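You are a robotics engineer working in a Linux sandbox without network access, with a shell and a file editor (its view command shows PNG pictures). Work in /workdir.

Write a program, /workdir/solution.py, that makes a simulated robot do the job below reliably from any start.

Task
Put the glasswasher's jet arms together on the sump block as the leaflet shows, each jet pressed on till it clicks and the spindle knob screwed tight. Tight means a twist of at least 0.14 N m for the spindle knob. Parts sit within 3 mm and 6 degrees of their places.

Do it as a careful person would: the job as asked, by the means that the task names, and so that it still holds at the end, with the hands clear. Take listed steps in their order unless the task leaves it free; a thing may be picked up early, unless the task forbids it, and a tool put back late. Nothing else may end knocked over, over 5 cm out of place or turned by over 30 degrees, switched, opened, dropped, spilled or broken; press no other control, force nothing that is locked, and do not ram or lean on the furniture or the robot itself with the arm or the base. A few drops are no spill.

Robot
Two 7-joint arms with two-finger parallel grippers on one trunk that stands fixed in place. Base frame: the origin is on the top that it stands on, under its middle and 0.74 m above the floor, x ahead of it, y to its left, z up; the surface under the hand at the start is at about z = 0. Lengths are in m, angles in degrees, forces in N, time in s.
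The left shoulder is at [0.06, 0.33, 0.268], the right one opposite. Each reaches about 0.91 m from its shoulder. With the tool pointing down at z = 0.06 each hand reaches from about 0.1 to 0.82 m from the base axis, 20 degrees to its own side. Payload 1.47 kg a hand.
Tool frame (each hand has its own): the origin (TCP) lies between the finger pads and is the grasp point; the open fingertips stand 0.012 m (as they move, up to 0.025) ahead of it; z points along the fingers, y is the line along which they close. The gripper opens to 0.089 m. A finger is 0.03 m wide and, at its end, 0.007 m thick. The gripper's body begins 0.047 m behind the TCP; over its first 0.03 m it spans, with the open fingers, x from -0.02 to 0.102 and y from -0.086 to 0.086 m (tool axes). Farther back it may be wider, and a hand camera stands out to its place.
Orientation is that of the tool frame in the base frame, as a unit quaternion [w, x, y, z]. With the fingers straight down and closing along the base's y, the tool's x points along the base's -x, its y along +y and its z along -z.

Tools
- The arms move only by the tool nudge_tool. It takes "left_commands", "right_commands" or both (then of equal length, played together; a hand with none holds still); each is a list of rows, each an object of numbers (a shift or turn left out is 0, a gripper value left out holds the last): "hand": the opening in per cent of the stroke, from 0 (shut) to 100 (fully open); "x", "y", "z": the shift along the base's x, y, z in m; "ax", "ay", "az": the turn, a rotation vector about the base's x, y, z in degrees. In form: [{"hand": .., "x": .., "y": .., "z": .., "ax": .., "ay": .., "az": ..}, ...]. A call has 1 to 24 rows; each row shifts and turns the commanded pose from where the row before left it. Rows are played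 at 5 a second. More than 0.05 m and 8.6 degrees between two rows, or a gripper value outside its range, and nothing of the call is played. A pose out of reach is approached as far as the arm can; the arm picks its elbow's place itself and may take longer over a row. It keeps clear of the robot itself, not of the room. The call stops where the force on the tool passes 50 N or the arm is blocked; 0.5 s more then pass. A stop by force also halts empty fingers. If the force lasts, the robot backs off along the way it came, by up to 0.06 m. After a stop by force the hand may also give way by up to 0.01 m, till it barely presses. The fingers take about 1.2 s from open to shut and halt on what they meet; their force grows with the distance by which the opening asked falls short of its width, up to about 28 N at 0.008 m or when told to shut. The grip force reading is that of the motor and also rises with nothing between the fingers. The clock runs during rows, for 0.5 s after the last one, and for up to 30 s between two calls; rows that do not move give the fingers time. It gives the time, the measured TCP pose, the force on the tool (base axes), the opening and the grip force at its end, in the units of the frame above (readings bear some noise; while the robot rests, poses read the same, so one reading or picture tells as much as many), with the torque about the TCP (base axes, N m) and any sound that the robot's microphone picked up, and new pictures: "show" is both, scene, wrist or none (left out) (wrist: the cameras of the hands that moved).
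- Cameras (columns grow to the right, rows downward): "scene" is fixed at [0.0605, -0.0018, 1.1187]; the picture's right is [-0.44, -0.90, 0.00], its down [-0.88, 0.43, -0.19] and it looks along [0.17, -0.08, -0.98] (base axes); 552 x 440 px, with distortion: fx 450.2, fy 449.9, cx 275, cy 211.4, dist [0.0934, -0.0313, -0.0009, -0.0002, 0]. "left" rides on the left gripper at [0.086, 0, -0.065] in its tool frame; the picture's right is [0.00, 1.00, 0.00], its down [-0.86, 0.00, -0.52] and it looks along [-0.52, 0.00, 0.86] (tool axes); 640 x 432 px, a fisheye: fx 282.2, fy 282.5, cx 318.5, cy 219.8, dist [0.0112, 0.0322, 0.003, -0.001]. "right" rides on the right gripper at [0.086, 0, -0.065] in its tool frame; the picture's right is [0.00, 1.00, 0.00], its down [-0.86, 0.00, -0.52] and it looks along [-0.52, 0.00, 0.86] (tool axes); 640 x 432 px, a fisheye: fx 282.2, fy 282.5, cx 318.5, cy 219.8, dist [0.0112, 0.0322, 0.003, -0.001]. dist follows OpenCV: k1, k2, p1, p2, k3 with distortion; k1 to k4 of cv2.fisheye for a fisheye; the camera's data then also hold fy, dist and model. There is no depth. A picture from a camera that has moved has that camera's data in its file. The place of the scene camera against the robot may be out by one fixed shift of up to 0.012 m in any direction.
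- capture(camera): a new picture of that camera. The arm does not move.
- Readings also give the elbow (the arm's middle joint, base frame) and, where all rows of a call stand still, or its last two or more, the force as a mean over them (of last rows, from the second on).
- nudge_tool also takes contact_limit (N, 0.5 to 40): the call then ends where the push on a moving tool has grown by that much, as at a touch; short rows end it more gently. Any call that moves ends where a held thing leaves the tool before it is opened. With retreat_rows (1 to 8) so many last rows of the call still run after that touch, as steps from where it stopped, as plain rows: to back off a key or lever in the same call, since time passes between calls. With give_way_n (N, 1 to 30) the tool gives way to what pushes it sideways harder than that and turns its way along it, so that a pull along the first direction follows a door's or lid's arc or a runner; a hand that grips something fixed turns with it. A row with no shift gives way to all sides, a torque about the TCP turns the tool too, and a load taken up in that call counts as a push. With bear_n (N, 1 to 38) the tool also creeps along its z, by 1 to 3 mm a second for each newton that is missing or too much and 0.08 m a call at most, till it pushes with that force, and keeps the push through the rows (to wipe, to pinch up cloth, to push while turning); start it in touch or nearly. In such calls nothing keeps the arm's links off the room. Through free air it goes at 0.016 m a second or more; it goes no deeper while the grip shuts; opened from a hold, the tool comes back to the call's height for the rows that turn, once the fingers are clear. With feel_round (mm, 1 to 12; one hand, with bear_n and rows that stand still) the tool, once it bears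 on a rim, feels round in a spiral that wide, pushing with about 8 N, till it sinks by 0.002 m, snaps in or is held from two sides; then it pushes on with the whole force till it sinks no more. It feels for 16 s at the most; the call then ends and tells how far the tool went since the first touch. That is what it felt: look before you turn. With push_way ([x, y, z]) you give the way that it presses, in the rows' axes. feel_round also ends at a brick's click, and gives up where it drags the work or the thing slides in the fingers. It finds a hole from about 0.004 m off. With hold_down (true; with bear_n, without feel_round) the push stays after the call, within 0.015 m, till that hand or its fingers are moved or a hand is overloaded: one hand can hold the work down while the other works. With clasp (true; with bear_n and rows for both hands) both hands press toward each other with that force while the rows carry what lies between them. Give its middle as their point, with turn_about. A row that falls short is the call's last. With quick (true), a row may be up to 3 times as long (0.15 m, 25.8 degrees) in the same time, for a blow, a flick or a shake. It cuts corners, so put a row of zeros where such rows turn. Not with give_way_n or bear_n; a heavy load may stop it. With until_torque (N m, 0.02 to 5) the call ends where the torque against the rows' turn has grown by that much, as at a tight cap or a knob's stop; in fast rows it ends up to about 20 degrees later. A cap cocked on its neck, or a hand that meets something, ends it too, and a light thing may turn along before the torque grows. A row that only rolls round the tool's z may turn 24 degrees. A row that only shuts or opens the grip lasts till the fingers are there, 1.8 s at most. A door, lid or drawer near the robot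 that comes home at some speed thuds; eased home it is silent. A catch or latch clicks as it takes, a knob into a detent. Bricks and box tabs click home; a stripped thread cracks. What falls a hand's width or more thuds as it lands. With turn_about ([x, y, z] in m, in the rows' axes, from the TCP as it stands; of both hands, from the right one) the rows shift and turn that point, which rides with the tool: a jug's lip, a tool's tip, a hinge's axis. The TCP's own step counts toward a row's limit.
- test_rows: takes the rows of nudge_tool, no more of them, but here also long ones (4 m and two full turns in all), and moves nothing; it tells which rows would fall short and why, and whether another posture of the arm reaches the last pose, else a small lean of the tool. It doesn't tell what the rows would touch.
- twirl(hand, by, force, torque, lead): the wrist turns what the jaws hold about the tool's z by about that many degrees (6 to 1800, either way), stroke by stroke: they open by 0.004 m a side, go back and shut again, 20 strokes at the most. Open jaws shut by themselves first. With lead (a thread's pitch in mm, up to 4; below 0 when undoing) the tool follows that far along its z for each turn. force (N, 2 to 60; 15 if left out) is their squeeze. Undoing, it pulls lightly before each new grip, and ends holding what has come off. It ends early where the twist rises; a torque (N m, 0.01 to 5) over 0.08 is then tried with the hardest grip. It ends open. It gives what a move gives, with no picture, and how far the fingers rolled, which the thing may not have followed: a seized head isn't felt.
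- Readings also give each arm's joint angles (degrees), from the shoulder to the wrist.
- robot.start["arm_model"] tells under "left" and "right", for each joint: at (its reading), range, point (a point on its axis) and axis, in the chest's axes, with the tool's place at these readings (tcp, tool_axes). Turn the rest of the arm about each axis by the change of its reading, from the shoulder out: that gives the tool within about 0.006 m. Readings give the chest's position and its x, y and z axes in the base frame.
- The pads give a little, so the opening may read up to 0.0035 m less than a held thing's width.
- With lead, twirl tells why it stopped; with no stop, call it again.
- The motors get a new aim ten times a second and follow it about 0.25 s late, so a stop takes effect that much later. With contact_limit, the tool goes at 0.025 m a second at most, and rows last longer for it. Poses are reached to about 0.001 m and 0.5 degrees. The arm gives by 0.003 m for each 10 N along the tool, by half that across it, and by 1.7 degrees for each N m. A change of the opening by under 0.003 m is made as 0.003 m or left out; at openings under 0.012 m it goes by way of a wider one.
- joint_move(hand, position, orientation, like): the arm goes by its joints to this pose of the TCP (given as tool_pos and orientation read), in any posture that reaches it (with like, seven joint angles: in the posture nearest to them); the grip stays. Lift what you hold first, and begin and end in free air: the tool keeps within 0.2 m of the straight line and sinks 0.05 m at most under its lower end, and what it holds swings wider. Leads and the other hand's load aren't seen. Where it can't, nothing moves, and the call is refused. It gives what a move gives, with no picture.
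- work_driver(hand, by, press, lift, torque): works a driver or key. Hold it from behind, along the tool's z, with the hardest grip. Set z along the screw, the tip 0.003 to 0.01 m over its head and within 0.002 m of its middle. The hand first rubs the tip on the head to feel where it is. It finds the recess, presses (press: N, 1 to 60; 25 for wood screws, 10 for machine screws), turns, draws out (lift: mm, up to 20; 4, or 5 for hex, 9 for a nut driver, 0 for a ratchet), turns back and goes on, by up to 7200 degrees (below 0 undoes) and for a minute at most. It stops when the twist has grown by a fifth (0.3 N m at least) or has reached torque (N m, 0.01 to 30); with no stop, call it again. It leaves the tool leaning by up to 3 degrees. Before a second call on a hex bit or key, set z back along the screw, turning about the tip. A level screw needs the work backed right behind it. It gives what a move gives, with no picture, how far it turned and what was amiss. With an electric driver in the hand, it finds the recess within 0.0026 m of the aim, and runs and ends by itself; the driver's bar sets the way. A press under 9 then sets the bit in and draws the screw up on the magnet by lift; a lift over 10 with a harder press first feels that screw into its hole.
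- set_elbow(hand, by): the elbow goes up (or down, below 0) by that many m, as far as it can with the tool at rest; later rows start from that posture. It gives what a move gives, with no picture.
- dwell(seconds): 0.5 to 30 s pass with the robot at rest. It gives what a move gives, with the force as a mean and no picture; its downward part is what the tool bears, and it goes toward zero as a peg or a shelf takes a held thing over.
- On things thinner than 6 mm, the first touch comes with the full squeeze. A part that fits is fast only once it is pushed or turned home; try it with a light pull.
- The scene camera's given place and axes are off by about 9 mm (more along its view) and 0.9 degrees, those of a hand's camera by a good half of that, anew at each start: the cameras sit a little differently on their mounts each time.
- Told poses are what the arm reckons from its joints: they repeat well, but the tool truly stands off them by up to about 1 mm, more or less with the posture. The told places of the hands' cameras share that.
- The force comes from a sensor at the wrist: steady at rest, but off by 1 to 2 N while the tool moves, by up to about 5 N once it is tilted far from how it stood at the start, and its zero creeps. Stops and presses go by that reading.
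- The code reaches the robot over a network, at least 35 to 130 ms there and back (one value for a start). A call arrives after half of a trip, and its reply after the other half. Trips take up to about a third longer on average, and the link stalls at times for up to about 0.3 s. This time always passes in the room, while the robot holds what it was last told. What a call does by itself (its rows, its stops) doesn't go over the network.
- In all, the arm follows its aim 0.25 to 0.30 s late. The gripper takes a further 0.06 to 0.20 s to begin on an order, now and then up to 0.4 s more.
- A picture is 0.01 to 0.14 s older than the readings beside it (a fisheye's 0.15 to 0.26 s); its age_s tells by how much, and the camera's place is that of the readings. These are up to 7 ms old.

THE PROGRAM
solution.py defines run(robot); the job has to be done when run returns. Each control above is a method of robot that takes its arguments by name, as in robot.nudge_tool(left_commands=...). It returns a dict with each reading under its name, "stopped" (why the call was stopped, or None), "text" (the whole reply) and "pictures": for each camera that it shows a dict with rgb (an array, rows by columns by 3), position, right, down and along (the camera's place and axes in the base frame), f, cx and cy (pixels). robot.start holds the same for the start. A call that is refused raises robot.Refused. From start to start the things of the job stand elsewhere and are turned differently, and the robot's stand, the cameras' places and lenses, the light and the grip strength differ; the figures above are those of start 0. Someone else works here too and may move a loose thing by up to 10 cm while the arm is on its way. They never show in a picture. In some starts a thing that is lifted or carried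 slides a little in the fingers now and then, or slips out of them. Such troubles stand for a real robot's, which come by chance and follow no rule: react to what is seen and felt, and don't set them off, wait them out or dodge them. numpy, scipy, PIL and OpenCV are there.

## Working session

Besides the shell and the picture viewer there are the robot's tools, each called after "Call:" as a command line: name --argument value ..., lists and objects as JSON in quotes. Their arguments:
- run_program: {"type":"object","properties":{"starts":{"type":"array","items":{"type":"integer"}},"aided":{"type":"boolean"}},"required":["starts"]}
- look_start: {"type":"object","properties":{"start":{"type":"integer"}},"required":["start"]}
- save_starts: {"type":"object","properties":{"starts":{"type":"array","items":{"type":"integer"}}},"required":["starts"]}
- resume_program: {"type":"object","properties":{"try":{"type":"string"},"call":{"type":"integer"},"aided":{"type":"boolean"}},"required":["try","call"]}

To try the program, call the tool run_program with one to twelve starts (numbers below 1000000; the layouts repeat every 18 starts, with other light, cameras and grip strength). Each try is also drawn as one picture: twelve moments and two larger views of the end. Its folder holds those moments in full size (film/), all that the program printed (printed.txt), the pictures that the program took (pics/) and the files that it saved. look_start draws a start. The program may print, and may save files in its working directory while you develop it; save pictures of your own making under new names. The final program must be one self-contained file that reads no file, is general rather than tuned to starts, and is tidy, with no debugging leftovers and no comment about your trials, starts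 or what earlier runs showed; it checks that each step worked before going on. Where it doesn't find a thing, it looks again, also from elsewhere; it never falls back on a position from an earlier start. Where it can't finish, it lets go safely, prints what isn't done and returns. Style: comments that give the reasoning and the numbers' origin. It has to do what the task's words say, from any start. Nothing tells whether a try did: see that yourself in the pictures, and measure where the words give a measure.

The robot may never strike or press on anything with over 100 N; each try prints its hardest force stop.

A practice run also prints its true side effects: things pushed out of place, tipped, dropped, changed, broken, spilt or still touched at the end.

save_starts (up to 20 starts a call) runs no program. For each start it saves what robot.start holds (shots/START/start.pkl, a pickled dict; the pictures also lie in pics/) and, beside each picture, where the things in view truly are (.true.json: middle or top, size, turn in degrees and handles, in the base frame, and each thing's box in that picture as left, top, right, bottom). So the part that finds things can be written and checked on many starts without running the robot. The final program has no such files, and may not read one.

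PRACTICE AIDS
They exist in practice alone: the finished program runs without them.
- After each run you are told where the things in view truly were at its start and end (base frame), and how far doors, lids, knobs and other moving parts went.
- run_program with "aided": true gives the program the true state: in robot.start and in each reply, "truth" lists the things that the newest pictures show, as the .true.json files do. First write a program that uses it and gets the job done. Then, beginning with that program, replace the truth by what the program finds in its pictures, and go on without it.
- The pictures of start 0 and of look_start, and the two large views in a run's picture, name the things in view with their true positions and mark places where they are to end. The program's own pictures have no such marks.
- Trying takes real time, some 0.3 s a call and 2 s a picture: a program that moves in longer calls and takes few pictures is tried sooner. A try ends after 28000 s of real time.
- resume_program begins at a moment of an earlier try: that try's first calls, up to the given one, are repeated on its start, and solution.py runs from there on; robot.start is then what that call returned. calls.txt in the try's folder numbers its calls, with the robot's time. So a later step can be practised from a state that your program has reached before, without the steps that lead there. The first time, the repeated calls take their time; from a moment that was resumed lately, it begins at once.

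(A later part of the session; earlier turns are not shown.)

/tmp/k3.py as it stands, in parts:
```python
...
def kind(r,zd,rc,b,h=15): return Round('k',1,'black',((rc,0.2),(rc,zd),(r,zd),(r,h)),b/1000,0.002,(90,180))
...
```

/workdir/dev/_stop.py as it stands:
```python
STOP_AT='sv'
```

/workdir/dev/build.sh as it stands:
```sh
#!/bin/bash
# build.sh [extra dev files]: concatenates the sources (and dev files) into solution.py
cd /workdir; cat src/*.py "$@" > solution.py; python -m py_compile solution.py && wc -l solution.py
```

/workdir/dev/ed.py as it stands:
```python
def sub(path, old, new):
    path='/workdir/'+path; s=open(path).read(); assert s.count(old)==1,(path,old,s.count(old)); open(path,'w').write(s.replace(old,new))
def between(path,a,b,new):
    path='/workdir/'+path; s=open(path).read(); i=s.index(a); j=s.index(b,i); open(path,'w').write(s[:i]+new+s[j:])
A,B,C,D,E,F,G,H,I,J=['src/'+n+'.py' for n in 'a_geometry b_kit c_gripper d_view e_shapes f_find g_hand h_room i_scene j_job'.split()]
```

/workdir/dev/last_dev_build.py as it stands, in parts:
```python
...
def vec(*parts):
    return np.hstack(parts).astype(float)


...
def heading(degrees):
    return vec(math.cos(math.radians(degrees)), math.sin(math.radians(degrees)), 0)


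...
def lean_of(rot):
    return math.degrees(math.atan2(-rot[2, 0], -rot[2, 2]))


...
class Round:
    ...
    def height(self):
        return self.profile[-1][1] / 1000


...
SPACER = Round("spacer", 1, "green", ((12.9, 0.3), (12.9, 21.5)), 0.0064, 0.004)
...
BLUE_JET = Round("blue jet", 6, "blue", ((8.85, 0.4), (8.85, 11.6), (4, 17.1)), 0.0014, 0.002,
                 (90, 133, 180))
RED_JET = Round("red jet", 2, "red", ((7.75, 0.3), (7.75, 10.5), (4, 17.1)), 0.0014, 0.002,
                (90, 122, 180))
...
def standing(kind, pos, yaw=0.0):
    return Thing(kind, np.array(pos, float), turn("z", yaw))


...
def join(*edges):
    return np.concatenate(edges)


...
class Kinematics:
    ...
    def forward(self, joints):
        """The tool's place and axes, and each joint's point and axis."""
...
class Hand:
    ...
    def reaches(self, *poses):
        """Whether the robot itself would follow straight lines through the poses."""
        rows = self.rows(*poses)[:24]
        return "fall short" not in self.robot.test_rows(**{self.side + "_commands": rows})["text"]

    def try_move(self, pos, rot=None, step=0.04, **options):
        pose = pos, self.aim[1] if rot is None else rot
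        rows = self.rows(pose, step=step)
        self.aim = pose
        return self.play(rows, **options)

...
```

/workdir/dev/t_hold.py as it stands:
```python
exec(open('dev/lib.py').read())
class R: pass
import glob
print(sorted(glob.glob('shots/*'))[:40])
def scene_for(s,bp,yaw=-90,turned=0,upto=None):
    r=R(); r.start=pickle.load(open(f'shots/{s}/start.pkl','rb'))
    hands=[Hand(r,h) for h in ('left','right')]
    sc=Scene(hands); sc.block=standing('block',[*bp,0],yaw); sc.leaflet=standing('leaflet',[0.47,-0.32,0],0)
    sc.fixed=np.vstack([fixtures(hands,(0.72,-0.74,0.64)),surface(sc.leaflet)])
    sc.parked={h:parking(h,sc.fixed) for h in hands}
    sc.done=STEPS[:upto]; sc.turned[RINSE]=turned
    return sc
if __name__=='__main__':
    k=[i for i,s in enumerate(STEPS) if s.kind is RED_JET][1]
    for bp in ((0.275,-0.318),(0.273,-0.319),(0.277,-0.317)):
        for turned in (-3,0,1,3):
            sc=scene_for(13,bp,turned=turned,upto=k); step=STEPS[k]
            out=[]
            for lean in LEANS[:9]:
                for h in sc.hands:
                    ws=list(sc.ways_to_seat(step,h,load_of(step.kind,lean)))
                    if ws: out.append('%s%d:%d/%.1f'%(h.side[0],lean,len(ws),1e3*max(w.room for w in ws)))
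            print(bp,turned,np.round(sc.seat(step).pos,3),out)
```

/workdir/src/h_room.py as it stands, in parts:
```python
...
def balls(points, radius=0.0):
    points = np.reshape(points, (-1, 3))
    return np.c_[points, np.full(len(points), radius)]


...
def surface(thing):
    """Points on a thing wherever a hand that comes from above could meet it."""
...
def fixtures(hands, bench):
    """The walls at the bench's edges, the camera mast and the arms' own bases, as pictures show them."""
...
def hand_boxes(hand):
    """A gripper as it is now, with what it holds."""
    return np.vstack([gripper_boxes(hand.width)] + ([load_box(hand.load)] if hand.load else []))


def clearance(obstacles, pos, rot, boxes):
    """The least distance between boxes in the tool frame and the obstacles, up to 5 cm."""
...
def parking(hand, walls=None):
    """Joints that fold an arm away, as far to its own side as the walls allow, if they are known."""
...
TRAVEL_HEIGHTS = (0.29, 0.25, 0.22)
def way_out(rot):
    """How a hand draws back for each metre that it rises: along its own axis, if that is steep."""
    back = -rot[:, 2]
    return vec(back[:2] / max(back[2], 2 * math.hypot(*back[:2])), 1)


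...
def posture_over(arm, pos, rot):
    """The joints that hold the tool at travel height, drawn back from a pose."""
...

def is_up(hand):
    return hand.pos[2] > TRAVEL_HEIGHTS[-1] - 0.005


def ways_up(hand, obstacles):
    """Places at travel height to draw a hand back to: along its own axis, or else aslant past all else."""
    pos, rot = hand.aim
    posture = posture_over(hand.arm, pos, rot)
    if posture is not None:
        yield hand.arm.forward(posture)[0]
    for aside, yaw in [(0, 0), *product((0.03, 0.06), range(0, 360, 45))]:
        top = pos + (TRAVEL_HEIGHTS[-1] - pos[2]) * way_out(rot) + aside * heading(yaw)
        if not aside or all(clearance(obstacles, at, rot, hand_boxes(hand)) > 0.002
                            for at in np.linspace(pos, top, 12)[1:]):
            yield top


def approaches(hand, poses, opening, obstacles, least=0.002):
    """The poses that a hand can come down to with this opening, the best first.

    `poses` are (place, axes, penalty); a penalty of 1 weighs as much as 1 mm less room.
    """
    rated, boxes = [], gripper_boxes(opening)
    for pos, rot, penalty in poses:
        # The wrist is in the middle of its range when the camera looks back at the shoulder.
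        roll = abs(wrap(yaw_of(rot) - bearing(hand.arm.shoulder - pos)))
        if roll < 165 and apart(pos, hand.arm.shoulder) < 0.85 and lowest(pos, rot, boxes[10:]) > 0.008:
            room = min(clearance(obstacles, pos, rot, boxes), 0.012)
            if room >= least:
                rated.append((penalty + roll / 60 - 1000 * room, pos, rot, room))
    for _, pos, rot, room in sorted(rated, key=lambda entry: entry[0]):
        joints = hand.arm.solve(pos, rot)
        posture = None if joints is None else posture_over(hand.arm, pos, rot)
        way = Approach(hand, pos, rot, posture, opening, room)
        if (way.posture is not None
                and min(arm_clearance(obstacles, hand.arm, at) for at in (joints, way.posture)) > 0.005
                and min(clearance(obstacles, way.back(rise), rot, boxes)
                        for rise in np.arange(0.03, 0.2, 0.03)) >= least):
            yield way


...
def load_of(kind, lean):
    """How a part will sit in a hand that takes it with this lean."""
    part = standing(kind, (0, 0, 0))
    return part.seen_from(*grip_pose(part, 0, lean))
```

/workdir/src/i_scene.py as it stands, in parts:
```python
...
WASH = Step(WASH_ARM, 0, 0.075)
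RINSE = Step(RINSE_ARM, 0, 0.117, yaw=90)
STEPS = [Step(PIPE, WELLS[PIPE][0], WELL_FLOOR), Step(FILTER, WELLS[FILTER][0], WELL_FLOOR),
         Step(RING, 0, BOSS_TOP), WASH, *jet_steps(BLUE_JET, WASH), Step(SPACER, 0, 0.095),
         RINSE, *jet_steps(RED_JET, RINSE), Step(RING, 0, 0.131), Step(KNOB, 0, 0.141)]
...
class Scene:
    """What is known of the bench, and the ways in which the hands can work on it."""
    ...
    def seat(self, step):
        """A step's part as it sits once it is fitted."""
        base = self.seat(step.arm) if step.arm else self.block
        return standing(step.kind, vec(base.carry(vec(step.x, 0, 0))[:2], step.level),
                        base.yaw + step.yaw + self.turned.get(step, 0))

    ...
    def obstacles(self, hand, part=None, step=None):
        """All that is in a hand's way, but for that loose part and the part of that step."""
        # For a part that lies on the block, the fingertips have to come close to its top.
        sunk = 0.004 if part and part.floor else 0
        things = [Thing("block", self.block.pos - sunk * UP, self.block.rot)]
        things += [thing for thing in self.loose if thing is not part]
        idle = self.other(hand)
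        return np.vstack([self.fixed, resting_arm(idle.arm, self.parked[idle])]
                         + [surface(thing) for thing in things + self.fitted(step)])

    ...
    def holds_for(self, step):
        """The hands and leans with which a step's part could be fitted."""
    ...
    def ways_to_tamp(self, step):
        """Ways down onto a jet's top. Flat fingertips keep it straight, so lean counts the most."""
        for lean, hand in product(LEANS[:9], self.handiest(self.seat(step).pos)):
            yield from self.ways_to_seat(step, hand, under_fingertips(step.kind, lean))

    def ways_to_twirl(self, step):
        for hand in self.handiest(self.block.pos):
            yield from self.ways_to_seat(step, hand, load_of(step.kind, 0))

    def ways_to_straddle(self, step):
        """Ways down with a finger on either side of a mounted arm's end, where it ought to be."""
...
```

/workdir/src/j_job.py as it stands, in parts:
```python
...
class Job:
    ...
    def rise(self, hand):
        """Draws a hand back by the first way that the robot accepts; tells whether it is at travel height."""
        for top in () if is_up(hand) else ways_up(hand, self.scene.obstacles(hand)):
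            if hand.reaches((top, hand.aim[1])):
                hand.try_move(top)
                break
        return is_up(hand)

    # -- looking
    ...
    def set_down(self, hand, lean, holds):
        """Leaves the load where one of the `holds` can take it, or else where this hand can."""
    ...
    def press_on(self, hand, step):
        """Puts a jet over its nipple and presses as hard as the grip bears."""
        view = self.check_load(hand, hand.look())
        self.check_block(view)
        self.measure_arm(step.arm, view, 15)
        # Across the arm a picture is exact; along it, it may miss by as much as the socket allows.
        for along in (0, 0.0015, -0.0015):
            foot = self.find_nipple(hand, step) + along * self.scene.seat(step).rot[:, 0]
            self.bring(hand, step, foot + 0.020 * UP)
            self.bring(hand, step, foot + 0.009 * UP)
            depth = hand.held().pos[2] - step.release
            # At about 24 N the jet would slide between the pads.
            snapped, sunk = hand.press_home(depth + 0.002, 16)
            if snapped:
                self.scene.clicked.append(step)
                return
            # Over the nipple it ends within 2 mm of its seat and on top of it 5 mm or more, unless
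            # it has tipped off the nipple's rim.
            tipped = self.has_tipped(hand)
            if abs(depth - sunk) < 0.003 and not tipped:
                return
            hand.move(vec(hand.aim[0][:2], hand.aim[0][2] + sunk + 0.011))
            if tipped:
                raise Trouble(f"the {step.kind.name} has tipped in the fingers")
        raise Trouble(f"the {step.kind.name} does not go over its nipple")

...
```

```bash
cd /workdir; python3 - <<'EOF'
exec(open('/workdir/dev/ed.py').read())
sub(I, '''        """All that is in a hand's way, but for that loose part and the part of that step."""
''', '''        """All that is known to be in a hand's way, but for that loose part and the part of that step."""
        if self.fixed is None:
            return balls([])
''')
EOF
cat > dev/x21.py <<'EOF'


def run(robot):
    job = Job(robot); sc = job.scene; hand = job.hands[0]
    sc.block = standing('block', vec(0.325, -0.168, 0), -90); sc.leaflet = standing('leaflet', vec(0.5, -0.09, 0), 0)
    sc.fixed = np.vstack([fixtures(job.hands, (0.72, -0.74, 0.64)), surface(sc.leaflet)])
    sc.parked = {h: parking(h, sc.fixed) for h in job.hands}
    sc.done = STEPS[:3]
    sc.loose = [standing(RED_JET, vec(0.318, -0.317, 0)), standing(RED_JET, vec(0.289, -0.413, 0)), standing(SPACER, vec(0.117, -0.407, 0))]
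    hand.load, hand.girth, hand.lean = load_of(BLUE_JET, 15), hand.width, 15
    print('POSTURE', posture_over(hand.arm, *hand.aim))
    print('RISE', job.rise(hand), hand.pos)
    job.set_down(hand, 15, sc.holds_for(STEPS[4]))
EOF
dev/build.sh dev/x21.py dev/wrap.py
```

```text
2505 solution.py
```

Call:
resume_program --try "073_start224" --call 132 --aided true

```text
start 224: the program ran to its end; ended at 226 s after 12 calls; force stops 0; side effects: none; picture: runs/078_start224/film.png
truly, at the start (base frame, m): filter middle [0.39, -0.383, 0.025], turned 60.0 degrees; overflow pipe middle [0.304, -0.361, 0.026], turned -154.0 degrees; slip ring middle [0.259, 0.234, 0.005], turned 123.0 degrees; slip ring middle [0.355, 0.115, 0.005], turned 8.0 degrees; wash arm middle [0.559, 0.322, 0.014], turned 28.0 degrees; spacer middle [0.117, -0.407, 0.011], turned 76.0 degrees; rinse arm middle [0.352, 0.289, 0.011], turned -90.0 degrees; blue jet middle [0.182, -0.321, 0.009], turned -144.0 degrees; blue jet middle [0.183, -0.133, 0.009], turned 40.0 degrees; blue jet middle [0.041, -0.079, 0.009], turned -115.0 degrees; blue jet middle [0.427, -0.118, 0.009], turned -81.0 degrees; blue jet middle [0.284, 0.345, 0.009], turned 106.0 degrees; blue jet middle [0.344, -0.007, 0.009], turned -152.0 degrees; red jet middle [0.289, -0.413, 0.009], turned 94.0 degrees; red jet middle [0.318, -0.317, 0.009], turned 24.0 degrees; spindle knob middle [0.286, -0.488, 0.008], turned 26.0 degrees
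truly, at the end (base frame, m): filter middle [0.325, -0.237, 0.033], turned 130.0 degrees; overflow pipe middle [0.325, -0.1, 0.034], turned 156.0 degrees; slip ring middle [0.259, 0.234, 0.005], turned 123.0 degrees; slip ring middle [0.324, -0.169, 0.071], turned -15.0 degrees; wash arm middle [0.559, 0.322, 0.014], turned 28.0 degrees; spacer middle [0.117, -0.407, 0.011], turned 76.0 degrees; rinse arm middle [0.352, 0.289, 0.011], turned -90.0 degrees; blue jet middle [0.535, 0.204, 0.009], turned -98.0 degrees; blue jet middle [0.183, -0.133, 0.009], turned 40.0 degrees; blue jet middle [0.041, -0.079, 0.009], turned -115.0 degrees; blue jet middle [0.427, -0.118, 0.009], turned -81.0 degrees; blue jet middle [0.284, 0.345, 0.009], turned 106.0 degrees; blue jet middle [0.344, -0.007, 0.009], turned -152.0 degrees; red jet middle [0.289, -0.413, 0.009], turned 94.0 degrees; red jet middle [0.318, -0.317, 0.009], turned 24.0 degrees; spindle knob middle [0.286, -0.488, 0.008], turned 26.0 degrees
```

Call:
resume_program --try "073_start224" --call 133 --aided true

```text
start 224: the program ran to its end; ended at 212 s after 18 calls; force stops 0; side effects: sa blue0 is still touched; picture: runs/079_start224/film.png
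truly, at the start (base frame, m): filter middle [0.39, -0.383, 0.025], turned 60.0 degrees; overflow pipe middle [0.304, -0.361, 0.026], turned -154.0 degrees; slip ring middle [0.259, 0.234, 0.005], turned 123.0 degrees; slip ring middle [0.355, 0.115, 0.005], turned 8.0 degrees; wash arm middle [0.559, 0.322, 0.014], turned 28.0 degrees; spacer middle [0.117, -0.407, 0.011], turned 76.0 degrees; rinse arm middle [0.352, 0.289, 0.011], turned -90.0 degrees; blue jet middle [0.182, -0.321, 0.009], turned -144.0 degrees; blue jet middle [0.183, -0.133, 0.009], turned 40.0 degrees; blue jet middle [0.041, -0.079, 0.009], turned -115.0 degrees; blue jet middle [0.427, -0.118, 0.009], turned -81.0 degrees; blue jet middle [0.284, 0.345, 0.009], turned 106.0 degrees; blue jet middle [0.344, -0.007, 0.009], turned -152.0 degrees; red jet middle [0.289, -0.413, 0.009], turned 94.0 degrees; red jet middle [0.318, -0.317, 0.009], turned 24.0 degrees; spindle knob middle [0.286, -0.488, 0.008], turned 26.0 degrees
truly, at the end (base frame, m): filter middle [0.325, -0.237, 0.033], turned 130.0 degrees; overflow pipe middle [0.325, -0.1, 0.034], turned 156.0 degrees; slip ring middle [0.324, -0.169, 0.071], turned -15.0 degrees; wash arm middle [0.559, 0.322, 0.014], turned 28.0 degrees; spacer middle [0.117, -0.407, 0.011], turned 76.0 degrees; rinse arm middle [0.352, 0.289, 0.011], turned -90.0 degrees; blue jet middle [0.182, -0.32, 0.069], turned -144.0 degrees; blue jet middle [0.183, -0.133, 0.009], turned 40.0 degrees; blue jet middle [0.041, -0.079, 0.009], turned -115.0 degrees; blue jet middle [0.427, -0.118, 0.009], turned -81.0 degrees; blue jet middle [0.284, 0.345, 0.009], turned 106.0 degrees; red jet middle [0.289, -0.413, 0.009], turned 94.0 degrees; red jet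 middle [0.318, -0.317, 0.009], turned 24.0 degrees; spindle knob middle [0.286, -0.488, 0.008], turned 26.0 degrees; sump block middle [0.324, -0.169, 0.078], turned -90.0 degrees; jet arm leaflet middle [0.565, -0.09, 0.133], turned -89.0 degrees
CRASH lds_for(STEPS[4]))
    ~~~~~~~~~~~~^^^^^^^^^^^^^^^^^^^^^^^^^^^^^^^^^^
  File "solution.py", line 2110, in set_down
    raise Trouble(f"there is no free place for the {hand.load.kind.name}")
<run_path>.Trouble: there is no free place for the blue jet
```

```bash
cd /workdir; for d in runs/078_start224 runs/079_start224; do echo $d; cut -c1-260 $d/log.txt; done; dev/build.sh
```

```text
runs/078_start224
POSTURE None
  #2 nudge l {'rows': '5 x+50.4 z+189'} -> [240.7, -319.9, 219.4] F[1.0, 0.2, -0.2] T[-0.02, 0.16, 0.0] w17.9 g28 t210  
RISE True [ 0.2407 -0.3199  0.2194]
  #3 joint_move left {'position': [0.388, 0.08, 0.29]} REFUSED it found no way there; nothing moved
  #4 joint l {'position': [0.33, 0.315, 0.33]} -> [328.8, 315.8, 329.7] F[0.8, 0.4, -0.1] T[-0.05, 0.11, 0.0] w17.9 g28 t214  
  #5 joint l {'position': [0.59, 0.26, 0.29]} -> [589.6, 259.5, 289.7] F[0.7, 0.2, -0.2] T[-0.04, 0.12, -0.02] w17.9 g29 t217  
  #7 nudge l {'rows': '7 x-44.3 y-44.4 z-234.3'} -> [545.8, 215.8, 55.0] F[0.6, 0.2, -0.1] T[-0.02, 0.1, -0.01] w17.9 g28 t219  
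  #8 nudge l {'rows': '1 x-4.7 y-4.7 z-7'} -> [540.6, 210.6, 48.2] F[0.7, 0.3, -0.3] T[-0.05, 0.12, -0.01] w17.9 g28 t220  
  #9 nudge l {'contact_limit': 3, 'rows': '10 z-20'} -> [541.0, 210.2, 31.1] F[0.8, 0.0, 0.1] T[-0.01, 0.12, -0.02] w17.9 g28 t222 row 10: TOUCH 
  #10 nudge l {'rows': '1  hand=32'} -> [541.0, 210.2, 31.0] F[0.6, 0.1, -0.2] T[0.0, 0.11, -0.01] w28.8 g0 t224  
  #12 nudge l {'rows': '7 x+48.6 y+49.1 z+258.9'} -> [588.4, 260.2, 289.6] F[0.6, -0.1, -0.6] T[-0.01, 0.12, -0.02] w28.8 g0 t226  
cpu 1
runs/079_start224
POSTURE [ 1.23276144  0.95922839 -0.00518959  0.62804602  0.24962307  1.64288421  1.23460537]
  #1 test_rows left {'rows': '4 x+34.3 y-0.2 z+128.8'}: left hand would fall short: row 1, 2, 3, 4 (row 1: the arm would meet the other arm; short by 0.033 m and 0.0 degrees; another posture of the arm reaches the last pose)
  #2 test_rows left {'rows': '4 x+34.3 y-0.3 z+128.8'}: left hand would fall short: row 1, 2, 3, 4 (row 1: the arm would meet the other arm; short by 0.033 m and 0.0 degrees; another posture of the arm reaches the last pose)
RISE False [ 0.1906 -0.3198  0.0912]
  #3 test_rows left {'rows': '4 x+34.3 y-0.2 z+128.8'}: left hand would fall short: row 1, 2, 3, 4 (row 1: the arm would meet the other arm; short by 0.033 m and 0.0 degrees; another posture of the arm reaches the last pose)
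  #4 test_rows left {'rows': '4 x+34.3 y-0.3 z+128.8'}: left hand would fall short: row 1, 2, 3, 4 (row 1: the arm would meet the other arm; short by 0.033 m and 0.0 degrees; another posture of the arm reaches the last pose)
  #5 test_rows left {'rows': '4 x+34.3 y-0.2 z+128.8'}: left hand would fall short: row 1, 2, 3, 4 (row 1: the arm would meet the other arm; short by 0.033 m and 0.0 degrees; another posture of the arm reaches the last pose)
  #6 test_rows left {'rows': '4 x+34.3 y-0.3 z+128.8'}: left hand would fall short: row 1, 2, 3, 4 (row 1: the arm would meet the other arm; short by 0.033 m and 0.0 degrees; another posture of the arm reaches the last pose)
  #7 test_rows left {'rows': '4 x+34.3 y-0.2 z+128.8'}: left hand would fall short: row 1, 2, 3, 4 (row 1: the arm would meet the other arm; short by 0.033 m and 0.0 degrees; another posture of the arm reaches the last pose)
  #8 test_rows left {'rows': '4 x+34.3 y-0.3 z+128.8'}: left hand would fall short: row 1, 2, 3, 4 (row 1: the arm would meet the other arm; short by 0.033 m and 0.0 degrees; another posture of the arm reaches the last pose)
  #9 test_rows left {'rows': '4 x+34.3 y-0.2 z+128.8'}: left hand would fall short: row 1, 2, 3, 4 (row 1: the arm would meet the other arm; short by 0.033 m and 0.0 degrees; another posture of the arm reaches the last pose)
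  #10 test_rows left {'rows': '4 x+34.3 y-0.3 z+128.8'}: left hand would fall short: row 1, 2, 3, 4 (row 1: the arm would meet the other arm; short by 0.033 m and 0.0 degrees; another posture of the arm reaches the last pose)
  #11 test_rows left {'rows': '4 x+34.3 y-0.2 z+128.8'}: left hand would fall short: row 1, 2, 3, 4 (row 1: the arm would meet the other arm; short by 0.033 m and 0.0 degrees; another posture of the arm reaches the last pose)
  #12 test_rows left {'rows': '4 x+34.3 y-0.3 z+128.8'}: left hand would fall short: row 1, 2, 3, 4 (row 1: the arm would meet the other arm; short by 0.033 m and 0.0 degrees; another posture of the arm reaches the last pose)
  #13 test_rows left {'rows': '4 x+34.3 y-0.2 z+128.8'}: left hand would fall short: row 1, 2, 3, 4 (row 1: the arm would meet the other arm; short by 0.033 m and 0.0 degrees; another posture of the arm reaches the last pose)
  #14 test_rows left {'rows': '4 x+34.3 y-0.3 z+128.8'}: left hand would fall short: row 1, 2, 3, 4 (row 1: the arm would meet the other arm; short by 0.033 m and 0.0 degrees; another posture of the arm reaches the last pose)
  #15 test_rows left {'rows': '4 x+34.3 y-0.2 z+128.8'}: left hand would fall short: row 1, 2, 3, 4 (row 1: the arm would meet the other arm; short by 0.033 m and 0.0 degrees; another posture of the arm reaches the last pose)
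  #16 test_rows left {'rows': '4 x+34.3 y-0.3 z+128.8'}: left hand would fall short: row 1, 2, 3, 4 (row 1: the arm would meet the other arm; short by 0.033 m and 0.0 degrees; another posture of the arm reaches the last pose)
  #17 test_rows left {'rows': '4 x+34.3 y-0.2 z+128.8'}: left hand would fall short: row 1, 2, 3, 4 (row 1: the arm would meet the other arm; short by 0.033 m and 0.0 degrees; another posture of the arm reaches the last pose)
  #18 test_rows left {'rows': '4 x+34.3 y-0.3 z+128.8'}: left hand would fall short: row 1, 2, 3, 4 (row 1: the arm would meet the other arm; short by 0.033 m and 0.0 degrees; another posture of the arm reaches the last pose)
Traceback (most recent call last):
  File "solution.py", line 2477, in run
    try: _inner(_Proxy(robot))
         ~~~~~~^^^^^^^^^^^^^^^
  File "solution.py", line 2437, in run
    job.set_down(hand, 15, sc.holds_for(STEPS[4]))
    ~~~~~~~~~~~~^^^^^^^^^^^^^^^^^^^^^^^^^^^^^^^^^^
  File "solution.py", line 2110, in set_down
    raise Trouble(f"there is no free place for the {hand.load.kind.name}")
<run_path>.Trouble: there is no free place for the blue jet
cpu 2
2424 solution.py
```

```bash
cd /workdir; python3 - <<'EOF'
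exec(open('/workdir/dev/ed.py').read())
s=open('src/h_room.py').read()
a=s.index('def ways_up('); b=s.index('def approaches(')
s=s[:a]+'''def ways_up(hand, obstacles):
    """Poses that draw a hand back to travel height along its own axis, at need after a step aside."""
    pos, rot = hand.aim
    posture = posture_over(hand.arm, pos, rot)
    if posture is not None:
        yield [(hand.arm.forward(posture)[0], rot)]
    back = (TRAVEL_HEIGHTS[-1] - pos[2]) * way_out(rot)
    yield [(pos + back, rot)]
    # The thick balls are the robot's own arms, and how near it may come to those it knows best.
    things, boxes = obstacles[obstacles[:, 3] < 0.05], hand_boxes(hand)
    for step, yaw in product((0.02, 0.04), range(0, 360, 45)):
        aside = pos + step * heading(yaw)
        path = np.vstack([np.linspace(pos, aside, 9), np.linspace(aside, aside + back, 9)])
        if all(clearance(things, at, rot, boxes) > 0.001 for at in path):
            yield [(aside, rot), (aside + back, rot)]


'''+s[b:]
open('src/h_room.py','w').write(s)
sub(J, '''        """Draws a hand back by the first way that the robot accepts; tells whether it is at travel height."""
        for top in () if is_up(hand) else ways_up(hand, self.scene.obstacles(hand)):
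            if hand.reaches((top, hand.aim[1])):
                hand.try_move(top)
                break
        return is_up(hand)
''', '''        """Draws a hand back to travel height by a way that the robot accepts; tells whether it is there."""
        if hand.pos[2] > TRAVEL_HEIGHTS[-1] - 0.005:
            return True
        for poses in ways_up(hand, self.scene.obstacles(hand)):
            if hand.reaches(*poses):
                return all(hand.try_move(*pose) for pose in poses)
        return False
''')
sub(H, '''def is_up(hand):
    return hand.pos[2] > TRAVEL_HEIGHTS[-1] - 0.005


''', '')
sub(J, '''                scene.clicked.append(step)
                return self.rise(hand)
''', '''                scene.clicked.append(step)
                self.rise(hand)
                return
''')
EOF
dev/build.sh dev/x21.py dev/wrap.py
```

```text
2507 solution.py
```

Call:
resume_program --try "073_start224" --call 133 --aided true

```text
start 224: the program ran to its end; ended at 226 s after 14 calls; force stops 0; side effects: none; picture: runs/080_start224/film.png
truly, at the start (base frame, m): filter middle [0.39, -0.383, 0.025], turned 60.0 degrees; overflow pipe middle [0.304, -0.361, 0.026], turned -154.0 degrees; slip ring middle [0.259, 0.234, 0.005], turned 123.0 degrees; slip ring middle [0.355, 0.115, 0.005], turned 8.0 degrees; wash arm middle [0.559, 0.322, 0.014], turned 28.0 degrees; spacer middle [0.117, -0.407, 0.011], turned 76.0 degrees; rinse arm middle [0.352, 0.289, 0.011], turned -90.0 degrees; blue jet middle [0.182, -0.321, 0.009], turned -144.0 degrees; blue jet middle [0.183, -0.133, 0.009], turned 40.0 degrees; blue jet middle [0.041, -0.079, 0.009], turned -115.0 degrees; blue jet middle [0.427, -0.118, 0.009], turned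 -81.0 degrees; blue jet middle [0.284, 0.345, 0.009], turned 106.0 degrees; blue jet middle [0.344, -0.007, 0.009], turned -152.0 degrees; red jet middle [0.289, -0.413, 0.009], turned 94.0 degrees; red jet middle [0.318, -0.317, 0.009], turned 24.0 degrees; spindle knob middle [0.286, -0.488, 0.008], turned 26.0 degrees
truly, at the end (base frame, m): filter middle [0.325, -0.237, 0.033], turned 130.0 degrees; overflow pipe middle [0.325, -0.1, 0.034], turned 156.0 degrees; slip ring middle [0.324, -0.169, 0.071], turned -15.0 degrees; wash arm middle [0.559, 0.322, 0.014], turned 28.0 degrees; spacer middle [0.117, -0.407, 0.011], turned 76.0 degrees; rinse arm middle [0.352, 0.289, 0.011], turned -90.0 degrees; blue jet middle [0.148, 0.008, 0.009], turned 141.0 degrees; blue jet middle [0.183, -0.133, 0.009], turned 40.0 degrees; blue jet middle [0.041, -0.079, 0.009], turned -115.0 degrees; blue jet middle [0.427, -0.118, 0.009], turned -81.0 degrees; red jet middle [0.289, -0.413, 0.009], turned 94.0 degrees; red jet middle [0.318, -0.317, 0.009], turned 24.0 degrees; spindle knob middle [0.286, -0.488, 0.008], turned 26.0 degrees; sump block middle [0.324, -0.169, 0.078], turned -90.0 degrees; jet arm leaflet middle [0.565, -0.09, 0.133], turned -89.0 degrees
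```

```bash
cd /workdir; cut -c1-220 runs/080_start224/log.txt; dev/build.sh
cat > dev/t_hold2.py <<'EOF'
exec(open('dev/t_hold.py').read().split("if __name__")[0])
BP={0:(0.325,-0.168),6:(0.325,-0.217),10:(0.224,-0.167),13:(0.275,-0.318),15:(0.275,-0.168)}
for s,bp in BP.items():
  for d in ((0,0),(-0.006,0),(-0.004,-0.004)):
    out=[]
    for k,step in enumerate(STEPS):
        sc=scene_for(s,np.add(bp,d),upto=k); sc.leaflet=standing('leaflet',[0.55,-0.2,0],0)
        holds=sc.holds_for(step)
        lo=min([abs(l) for h,l in holds],default=None)
        if lo is None or lo>15 or len(holds)<2: out.append('%d %s %s'%(k,step.kind.name,[(h.side[0],l) for h,l in holds]))
        if step.arm:
            sc.done=STEPS[:k+1]
            w=next(sc.ways_to_tamp(step),None)
            if not w or abs(lean_of(w.rot))>16: out.append('tamp%d %s'%(k,w and (w.hand.side[0],round(lean_of(w.rot)),round(w.room*1e3,1))))
    sc.done=STEPS[:]
    w=next(sc.ways_to_twirl(STEPS[-1]),None); out.append('twirl %s'%(w and round(w.room*1e3),))
    for a in (WASH,RINSE):
        w=next(sc.ways_to_straddle(a),None); out.append('sq %s'%(w and round(w.room*1e3),))
    print(s,d,'; '.join(out),flush=True)
EOF
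python3 dev/t_hold2.py
```

```text
POSTURE [ 1.23276144  0.95922839 -0.00518959  0.62804602  0.24962307  1.64288421  1.23460537]
  #1 test_rows left {'rows': '4 x+34.3 y-0.2 z+128.8'}: left hand would fall short: row 1, 2, 3, 4 (row 1: the arm would meet the other arm; short by 0.033 m and 0.0 degrees; another posture of the arm reaches the last p
  #2 test_rows left {'rows': '4 x+34.3 y-0.3 z+128.8'}: left hand would fall short: row 1, 2, 3, 4 (row 1: the arm would meet the other arm; short by 0.033 m and 0.0 degrees; another posture of the arm reaches the last p
  #4 nudge l {'rows': '1 x+20'} -> [209.9, -320.0, 91.7] F[0.8, 0.2, -0.3] T[-0.02, 0.13, 0.01] w17.9 g28 t211  
  #5 nudge l {'rows': '4 x+34.3 y-0.3 z+128.8'} -> [244.1, -318.2, 219.5] F[1.0, 0.0, -0.1] T[0.01, 0.15, -0.01] w17.9 g28 t212  
RISE True [ 0.2441 -0.3182  0.2195]
  #6 joint l {'position': [0.388, 0.08, 0.29]} -> [387.7, 79.8, 289.9] F[0.9, 0.1, -0.2] T[0.0, 0.11, 0.02] w17.9 g28 t216  
  #7 joint l {'position': [0.168, -0.068, 0.29]} -> [167.4, -68.3, 290.5] F[0.9, 0.2, 0.2] T[-0.02, 0.1, 0.05] w17.9 g28 t217  
  #9 nudge l {'rows': '7 x-16.2 y+60.6 z-234.3'} -> [152.1, -6.7, 55.4] F[0.8, 0.3, 0.2] T[-0.04, 0.1, 0.05] w17.9 g28 t220  
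  #10 nudge l {'rows': '1 x-1.7 y+6.5 z-7'} -> [150.2, -0.3, 48.7] F[0.9, 0.1, 0.0] T[0.0, 0.11, 0.05] w17.9 g28 t220  
  #11 nudge l {'contact_limit': 3, 'rows': '10 z-20'} -> [150.3, -0.5, 31.0] F[1.0, 0.2, 0.5] T[0.0, 0.12, 0.05] w17.9 g28 t223 row 10: TOUCH 
  #12 nudge l {'rows': '1  hand=32'} -> [150.3, -0.5, 30.9] F[0.9, 0.2, -0.1] T[0.0, 0.13, 0.05] w28.8 g0 t224  
  #14 nudge l {'rows': '7 x+18.3 y-66.9 z+259'} -> [169.1, -67.0, 290.4] F[1.0, 0.3, -0.3] T[-0.01, 0.14, 0.05] w28.8 g0 t226  
cpu 1
2426 solution.py
['shots/0', 'shots/1', 'shots/10', 'shots/11', 'shots/12', 'shots/13', 'shots/14', 'shots/15', 'shots/16', 'shots/17', 'shots/2', 'shots/3', 'shots/4', 'shots/5', 'shots/6', 'shots/7', 'shots/8', 'shots/9']
0 (0, 0) twirl 6; sq 12; sq 11
0 (-0.006, 0) twirl 6; sq 12; sq 11
0 (-0.004, -0.004) twirl 6; sq 12; sq 11
6 (0, 0) twirl 6; sq 12; sq 11
6 (-0.006, 0) twirl 6; sq 12; sq 11
6 (-0.004, -0.004) twirl 6; sq 12; sq 11
10 (0, 0) twirl 6; sq 6; sq 11
10 (-0.006, 0) twirl 6; sq 6; sq 11
10 (-0.004, -0.004) twirl 6; sq 6; sq 11
13 (0, 0) 13 red jet [('r', 22)]; tamp13 ('r', 21, np.float64(5.6)); twirl 6; sq 12; sq 11
13 (-0.006, 0) 13 red jet [('r', 28), ('r', 33)]; tamp13 ('r', 21, np.float64(2.7)); twirl 6; sq 12; sq 11
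13 (-0.004, -0.004) 13 red jet [('r', 28), ('r', 33)]; tamp13 ('r', 21, np.float64(4.0)); twirl 6; sq 12; sq 11
15 (0, 0) twirl 6; sq 12; sq 11
15 (-0.006, 0) twirl 6; sq 12; sq 11
15 (-0.004, -0.004) twirl 6; sq 12; sq 11
```

```bash
cd /workdir; cat > dev/x22.py <<'EOF'


# development: the inner red jet is never held with 22 degrees, so that the steeper leans get tried
_holds_for = Scene.holds_for
def _holds2(self, step):
    if step is STEPS[13] or step is STEPS[12]:
        if self.seat(step).pos[0] < 0.2 and self.seat(step).pos[1] < -0.28:
            for hand in self.hands:
                self.barred |= {(step, hand, lean) for lean in FORBID}
    return _holds_for(self, step)
Scene.holds_for = _holds2
EOF
echo "FORBID = (22,)" > dev/_stop.py; dev/build.sh dev/_stop.py dev/x22.py dev/wrap.py dev/wrap2.py; ls runs | tail -3
```

```text
2568 solution.py
078_start224
079_start224
080_start224
```

Call:
run_program --starts '[229,193]' --aided true

```text
start 229: the program ran to its end; ended at 1221 s after 897 calls; force stops 0; side effects: none; picture: runs/081_start229/film.png
truly, at the start (base frame, m): filter middle [0.376, -0.566, 0.025], turned -16.0 degrees; overflow pipe middle [0.381, -0.645, 0.026], turned -24.0 degrees; slip ring middle [0.179, -0.122, 0.005], turned -157.0 degrees; slip ring middle [0.245, -0.091, 0.005], turned 36.0 degrees; wash arm middle [0.473, 0.183, 0.014], turned 73.0 degrees; spacer middle [0.307, -0.623, 0.011], turned -100.0 degrees; rinse arm middle [0.243, 0.081, 0.011], turned 82.0 degrees; blue jet middle [0.304, -0.038, 0.009], turned 171.0 degrees; blue jet middle [0.346, -0.134, 0.009], turned 53.0 degrees; blue jet middle [0.397, -0.327, 0.009], turned -149.0 degrees; blue jet middle [0.154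, -0.296, 0.009], turned 111.0 degrees; blue jet middle [0.368, 0.137, 0.009], turned 161.0 degrees; blue jet middle [0.326, 0.042, 0.009], turned 134.0 degrees; red jet middle [0.247, -0.166, 0.009], turned 141.0 degrees; red jet middle [0.2, -0.479, 0.009], turned -100.0 degrees; spindle knob middle [0.103, -0.455, 0.008], turned -95.0 degrees
truly, at the end (base frame, m): filter middle [0.274, -0.385, 0.033], turned 84.0 degrees; overflow pipe middle [0.274, -0.25, 0.034], turned -44.0 degrees; slip ring middle [0.275, -0.318, 0.136], turned 137.0 degrees; wash arm middle [0.275, -0.318, 0.089], turned 90.0 degrees; spacer middle [0.275, -0.318, 0.106], turned -42.0 degrees; rinse arm middle [0.275, -0.318, 0.128], turned 1.0 degrees; blue jet middle [0.274, -0.234, 0.104], turned -150.0 degrees; blue jet middle [0.275, -0.402, 0.104], turned -64.0 degrees; blue jet middle [0.275, -0.27, 0.104], turned -88.0 degrees; blue jet middle [0.274, -0.198, 0.104], turned -8.0 degrees; blue jet middle [0.275, -0.438, 0.104], turned 34.0 degrees; blue jet middle [0.275, -0.366, 0.104], turned -8.0 degrees; red jet middle [0.375, -0.317, 0.14], turned 123.0 degrees; spindle knob middle [0.275, -0.317, 0.149], turned -75.0 degrees; sump block middle [0.275, -0.317, 0.078], turned -90.0 degrees

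start 193: the program ran to its end; ended at 1406 s after 1049 calls; force stops 0; side effects: none; picture: runs/081_start193/film.png
truly, at the start (base frame, m): filter middle [0.376, -0.566, 0.025], turned -16.0 degrees; overflow pipe middle [0.381, -0.645, 0.026], turned -24.0 degrees; slip ring middle [0.179, -0.122, 0.005], turned -157.0 degrees; slip ring middle [0.245, -0.091, 0.005], turned 36.0 degrees; wash arm middle [0.473, 0.183, 0.014], turned 73.0 degrees; spacer middle [0.307, -0.623, 0.011], turned -100.0 degrees; rinse arm middle [0.243, 0.081, 0.011], turned 82.0 degrees; blue jet middle [0.304, -0.038, 0.009], turned 171.0 degrees; blue jet middle [0.346, -0.134, 0.009], turned 53.0 degrees; blue jet middle [0.397, -0.327, 0.009], turned -149.0 degrees; blue jet middle [0.154, -0.296, 0.009], turned 111.0 degrees; blue jet middle [0.368, 0.137, 0.009], turned 161.0 degrees; blue jet middle [0.326, 0.042, 0.009], turned 134.0 degrees; red jet middle [0.247, -0.166, 0.009], turned 141.0 degrees; red jet middle [0.2, -0.479, 0.009], turned -100.0 degrees; spindle knob middle [0.103, -0.455, 0.008], turned -95.0 degrees
truly, at the end (base frame, m): filter middle [0.275, -0.385, 0.033], turned 84.0 degrees; overflow pipe middle [0.275, -0.25, 0.034], turned -44.0 degrees; slip ring middle [0.275, -0.317, 0.136], turned 138.0 degrees; wash arm middle [0.275, -0.318, 0.089], turned -90.0 degrees; spacer middle [0.275, -0.317, 0.106], turned -50.0 degrees; rinse arm middle [0.275, -0.318, 0.128], turned 0.0 degrees; blue jet middle [0.275, -0.402, 0.104], turned 31.0 degrees; blue jet middle [0.275, -0.27, 0.104], turned 115.0 degrees; blue jet middle [0.275, -0.366, 0.104], turned 119.0 degrees; blue jet middle [0.275, -0.438, 0.104],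 turned -12.0 degrees; blue jet middle [0.274, -0.198, 0.104], turned 99.0 degrees; blue jet middle [0.274, -0.234, 0.104], turned 174.0 degrees; red jet middle [0.375, -0.319, 0.14], turned 124.0 degrees; red jet middle [0.175, -0.317, 0.14], turned -21.0 degrees; spindle knob middle [0.275, -0.318, 0.149], turned -77.0 degrees; sump block middle [0.275, -0.318, 0.078], turned -90.0 degrees
```

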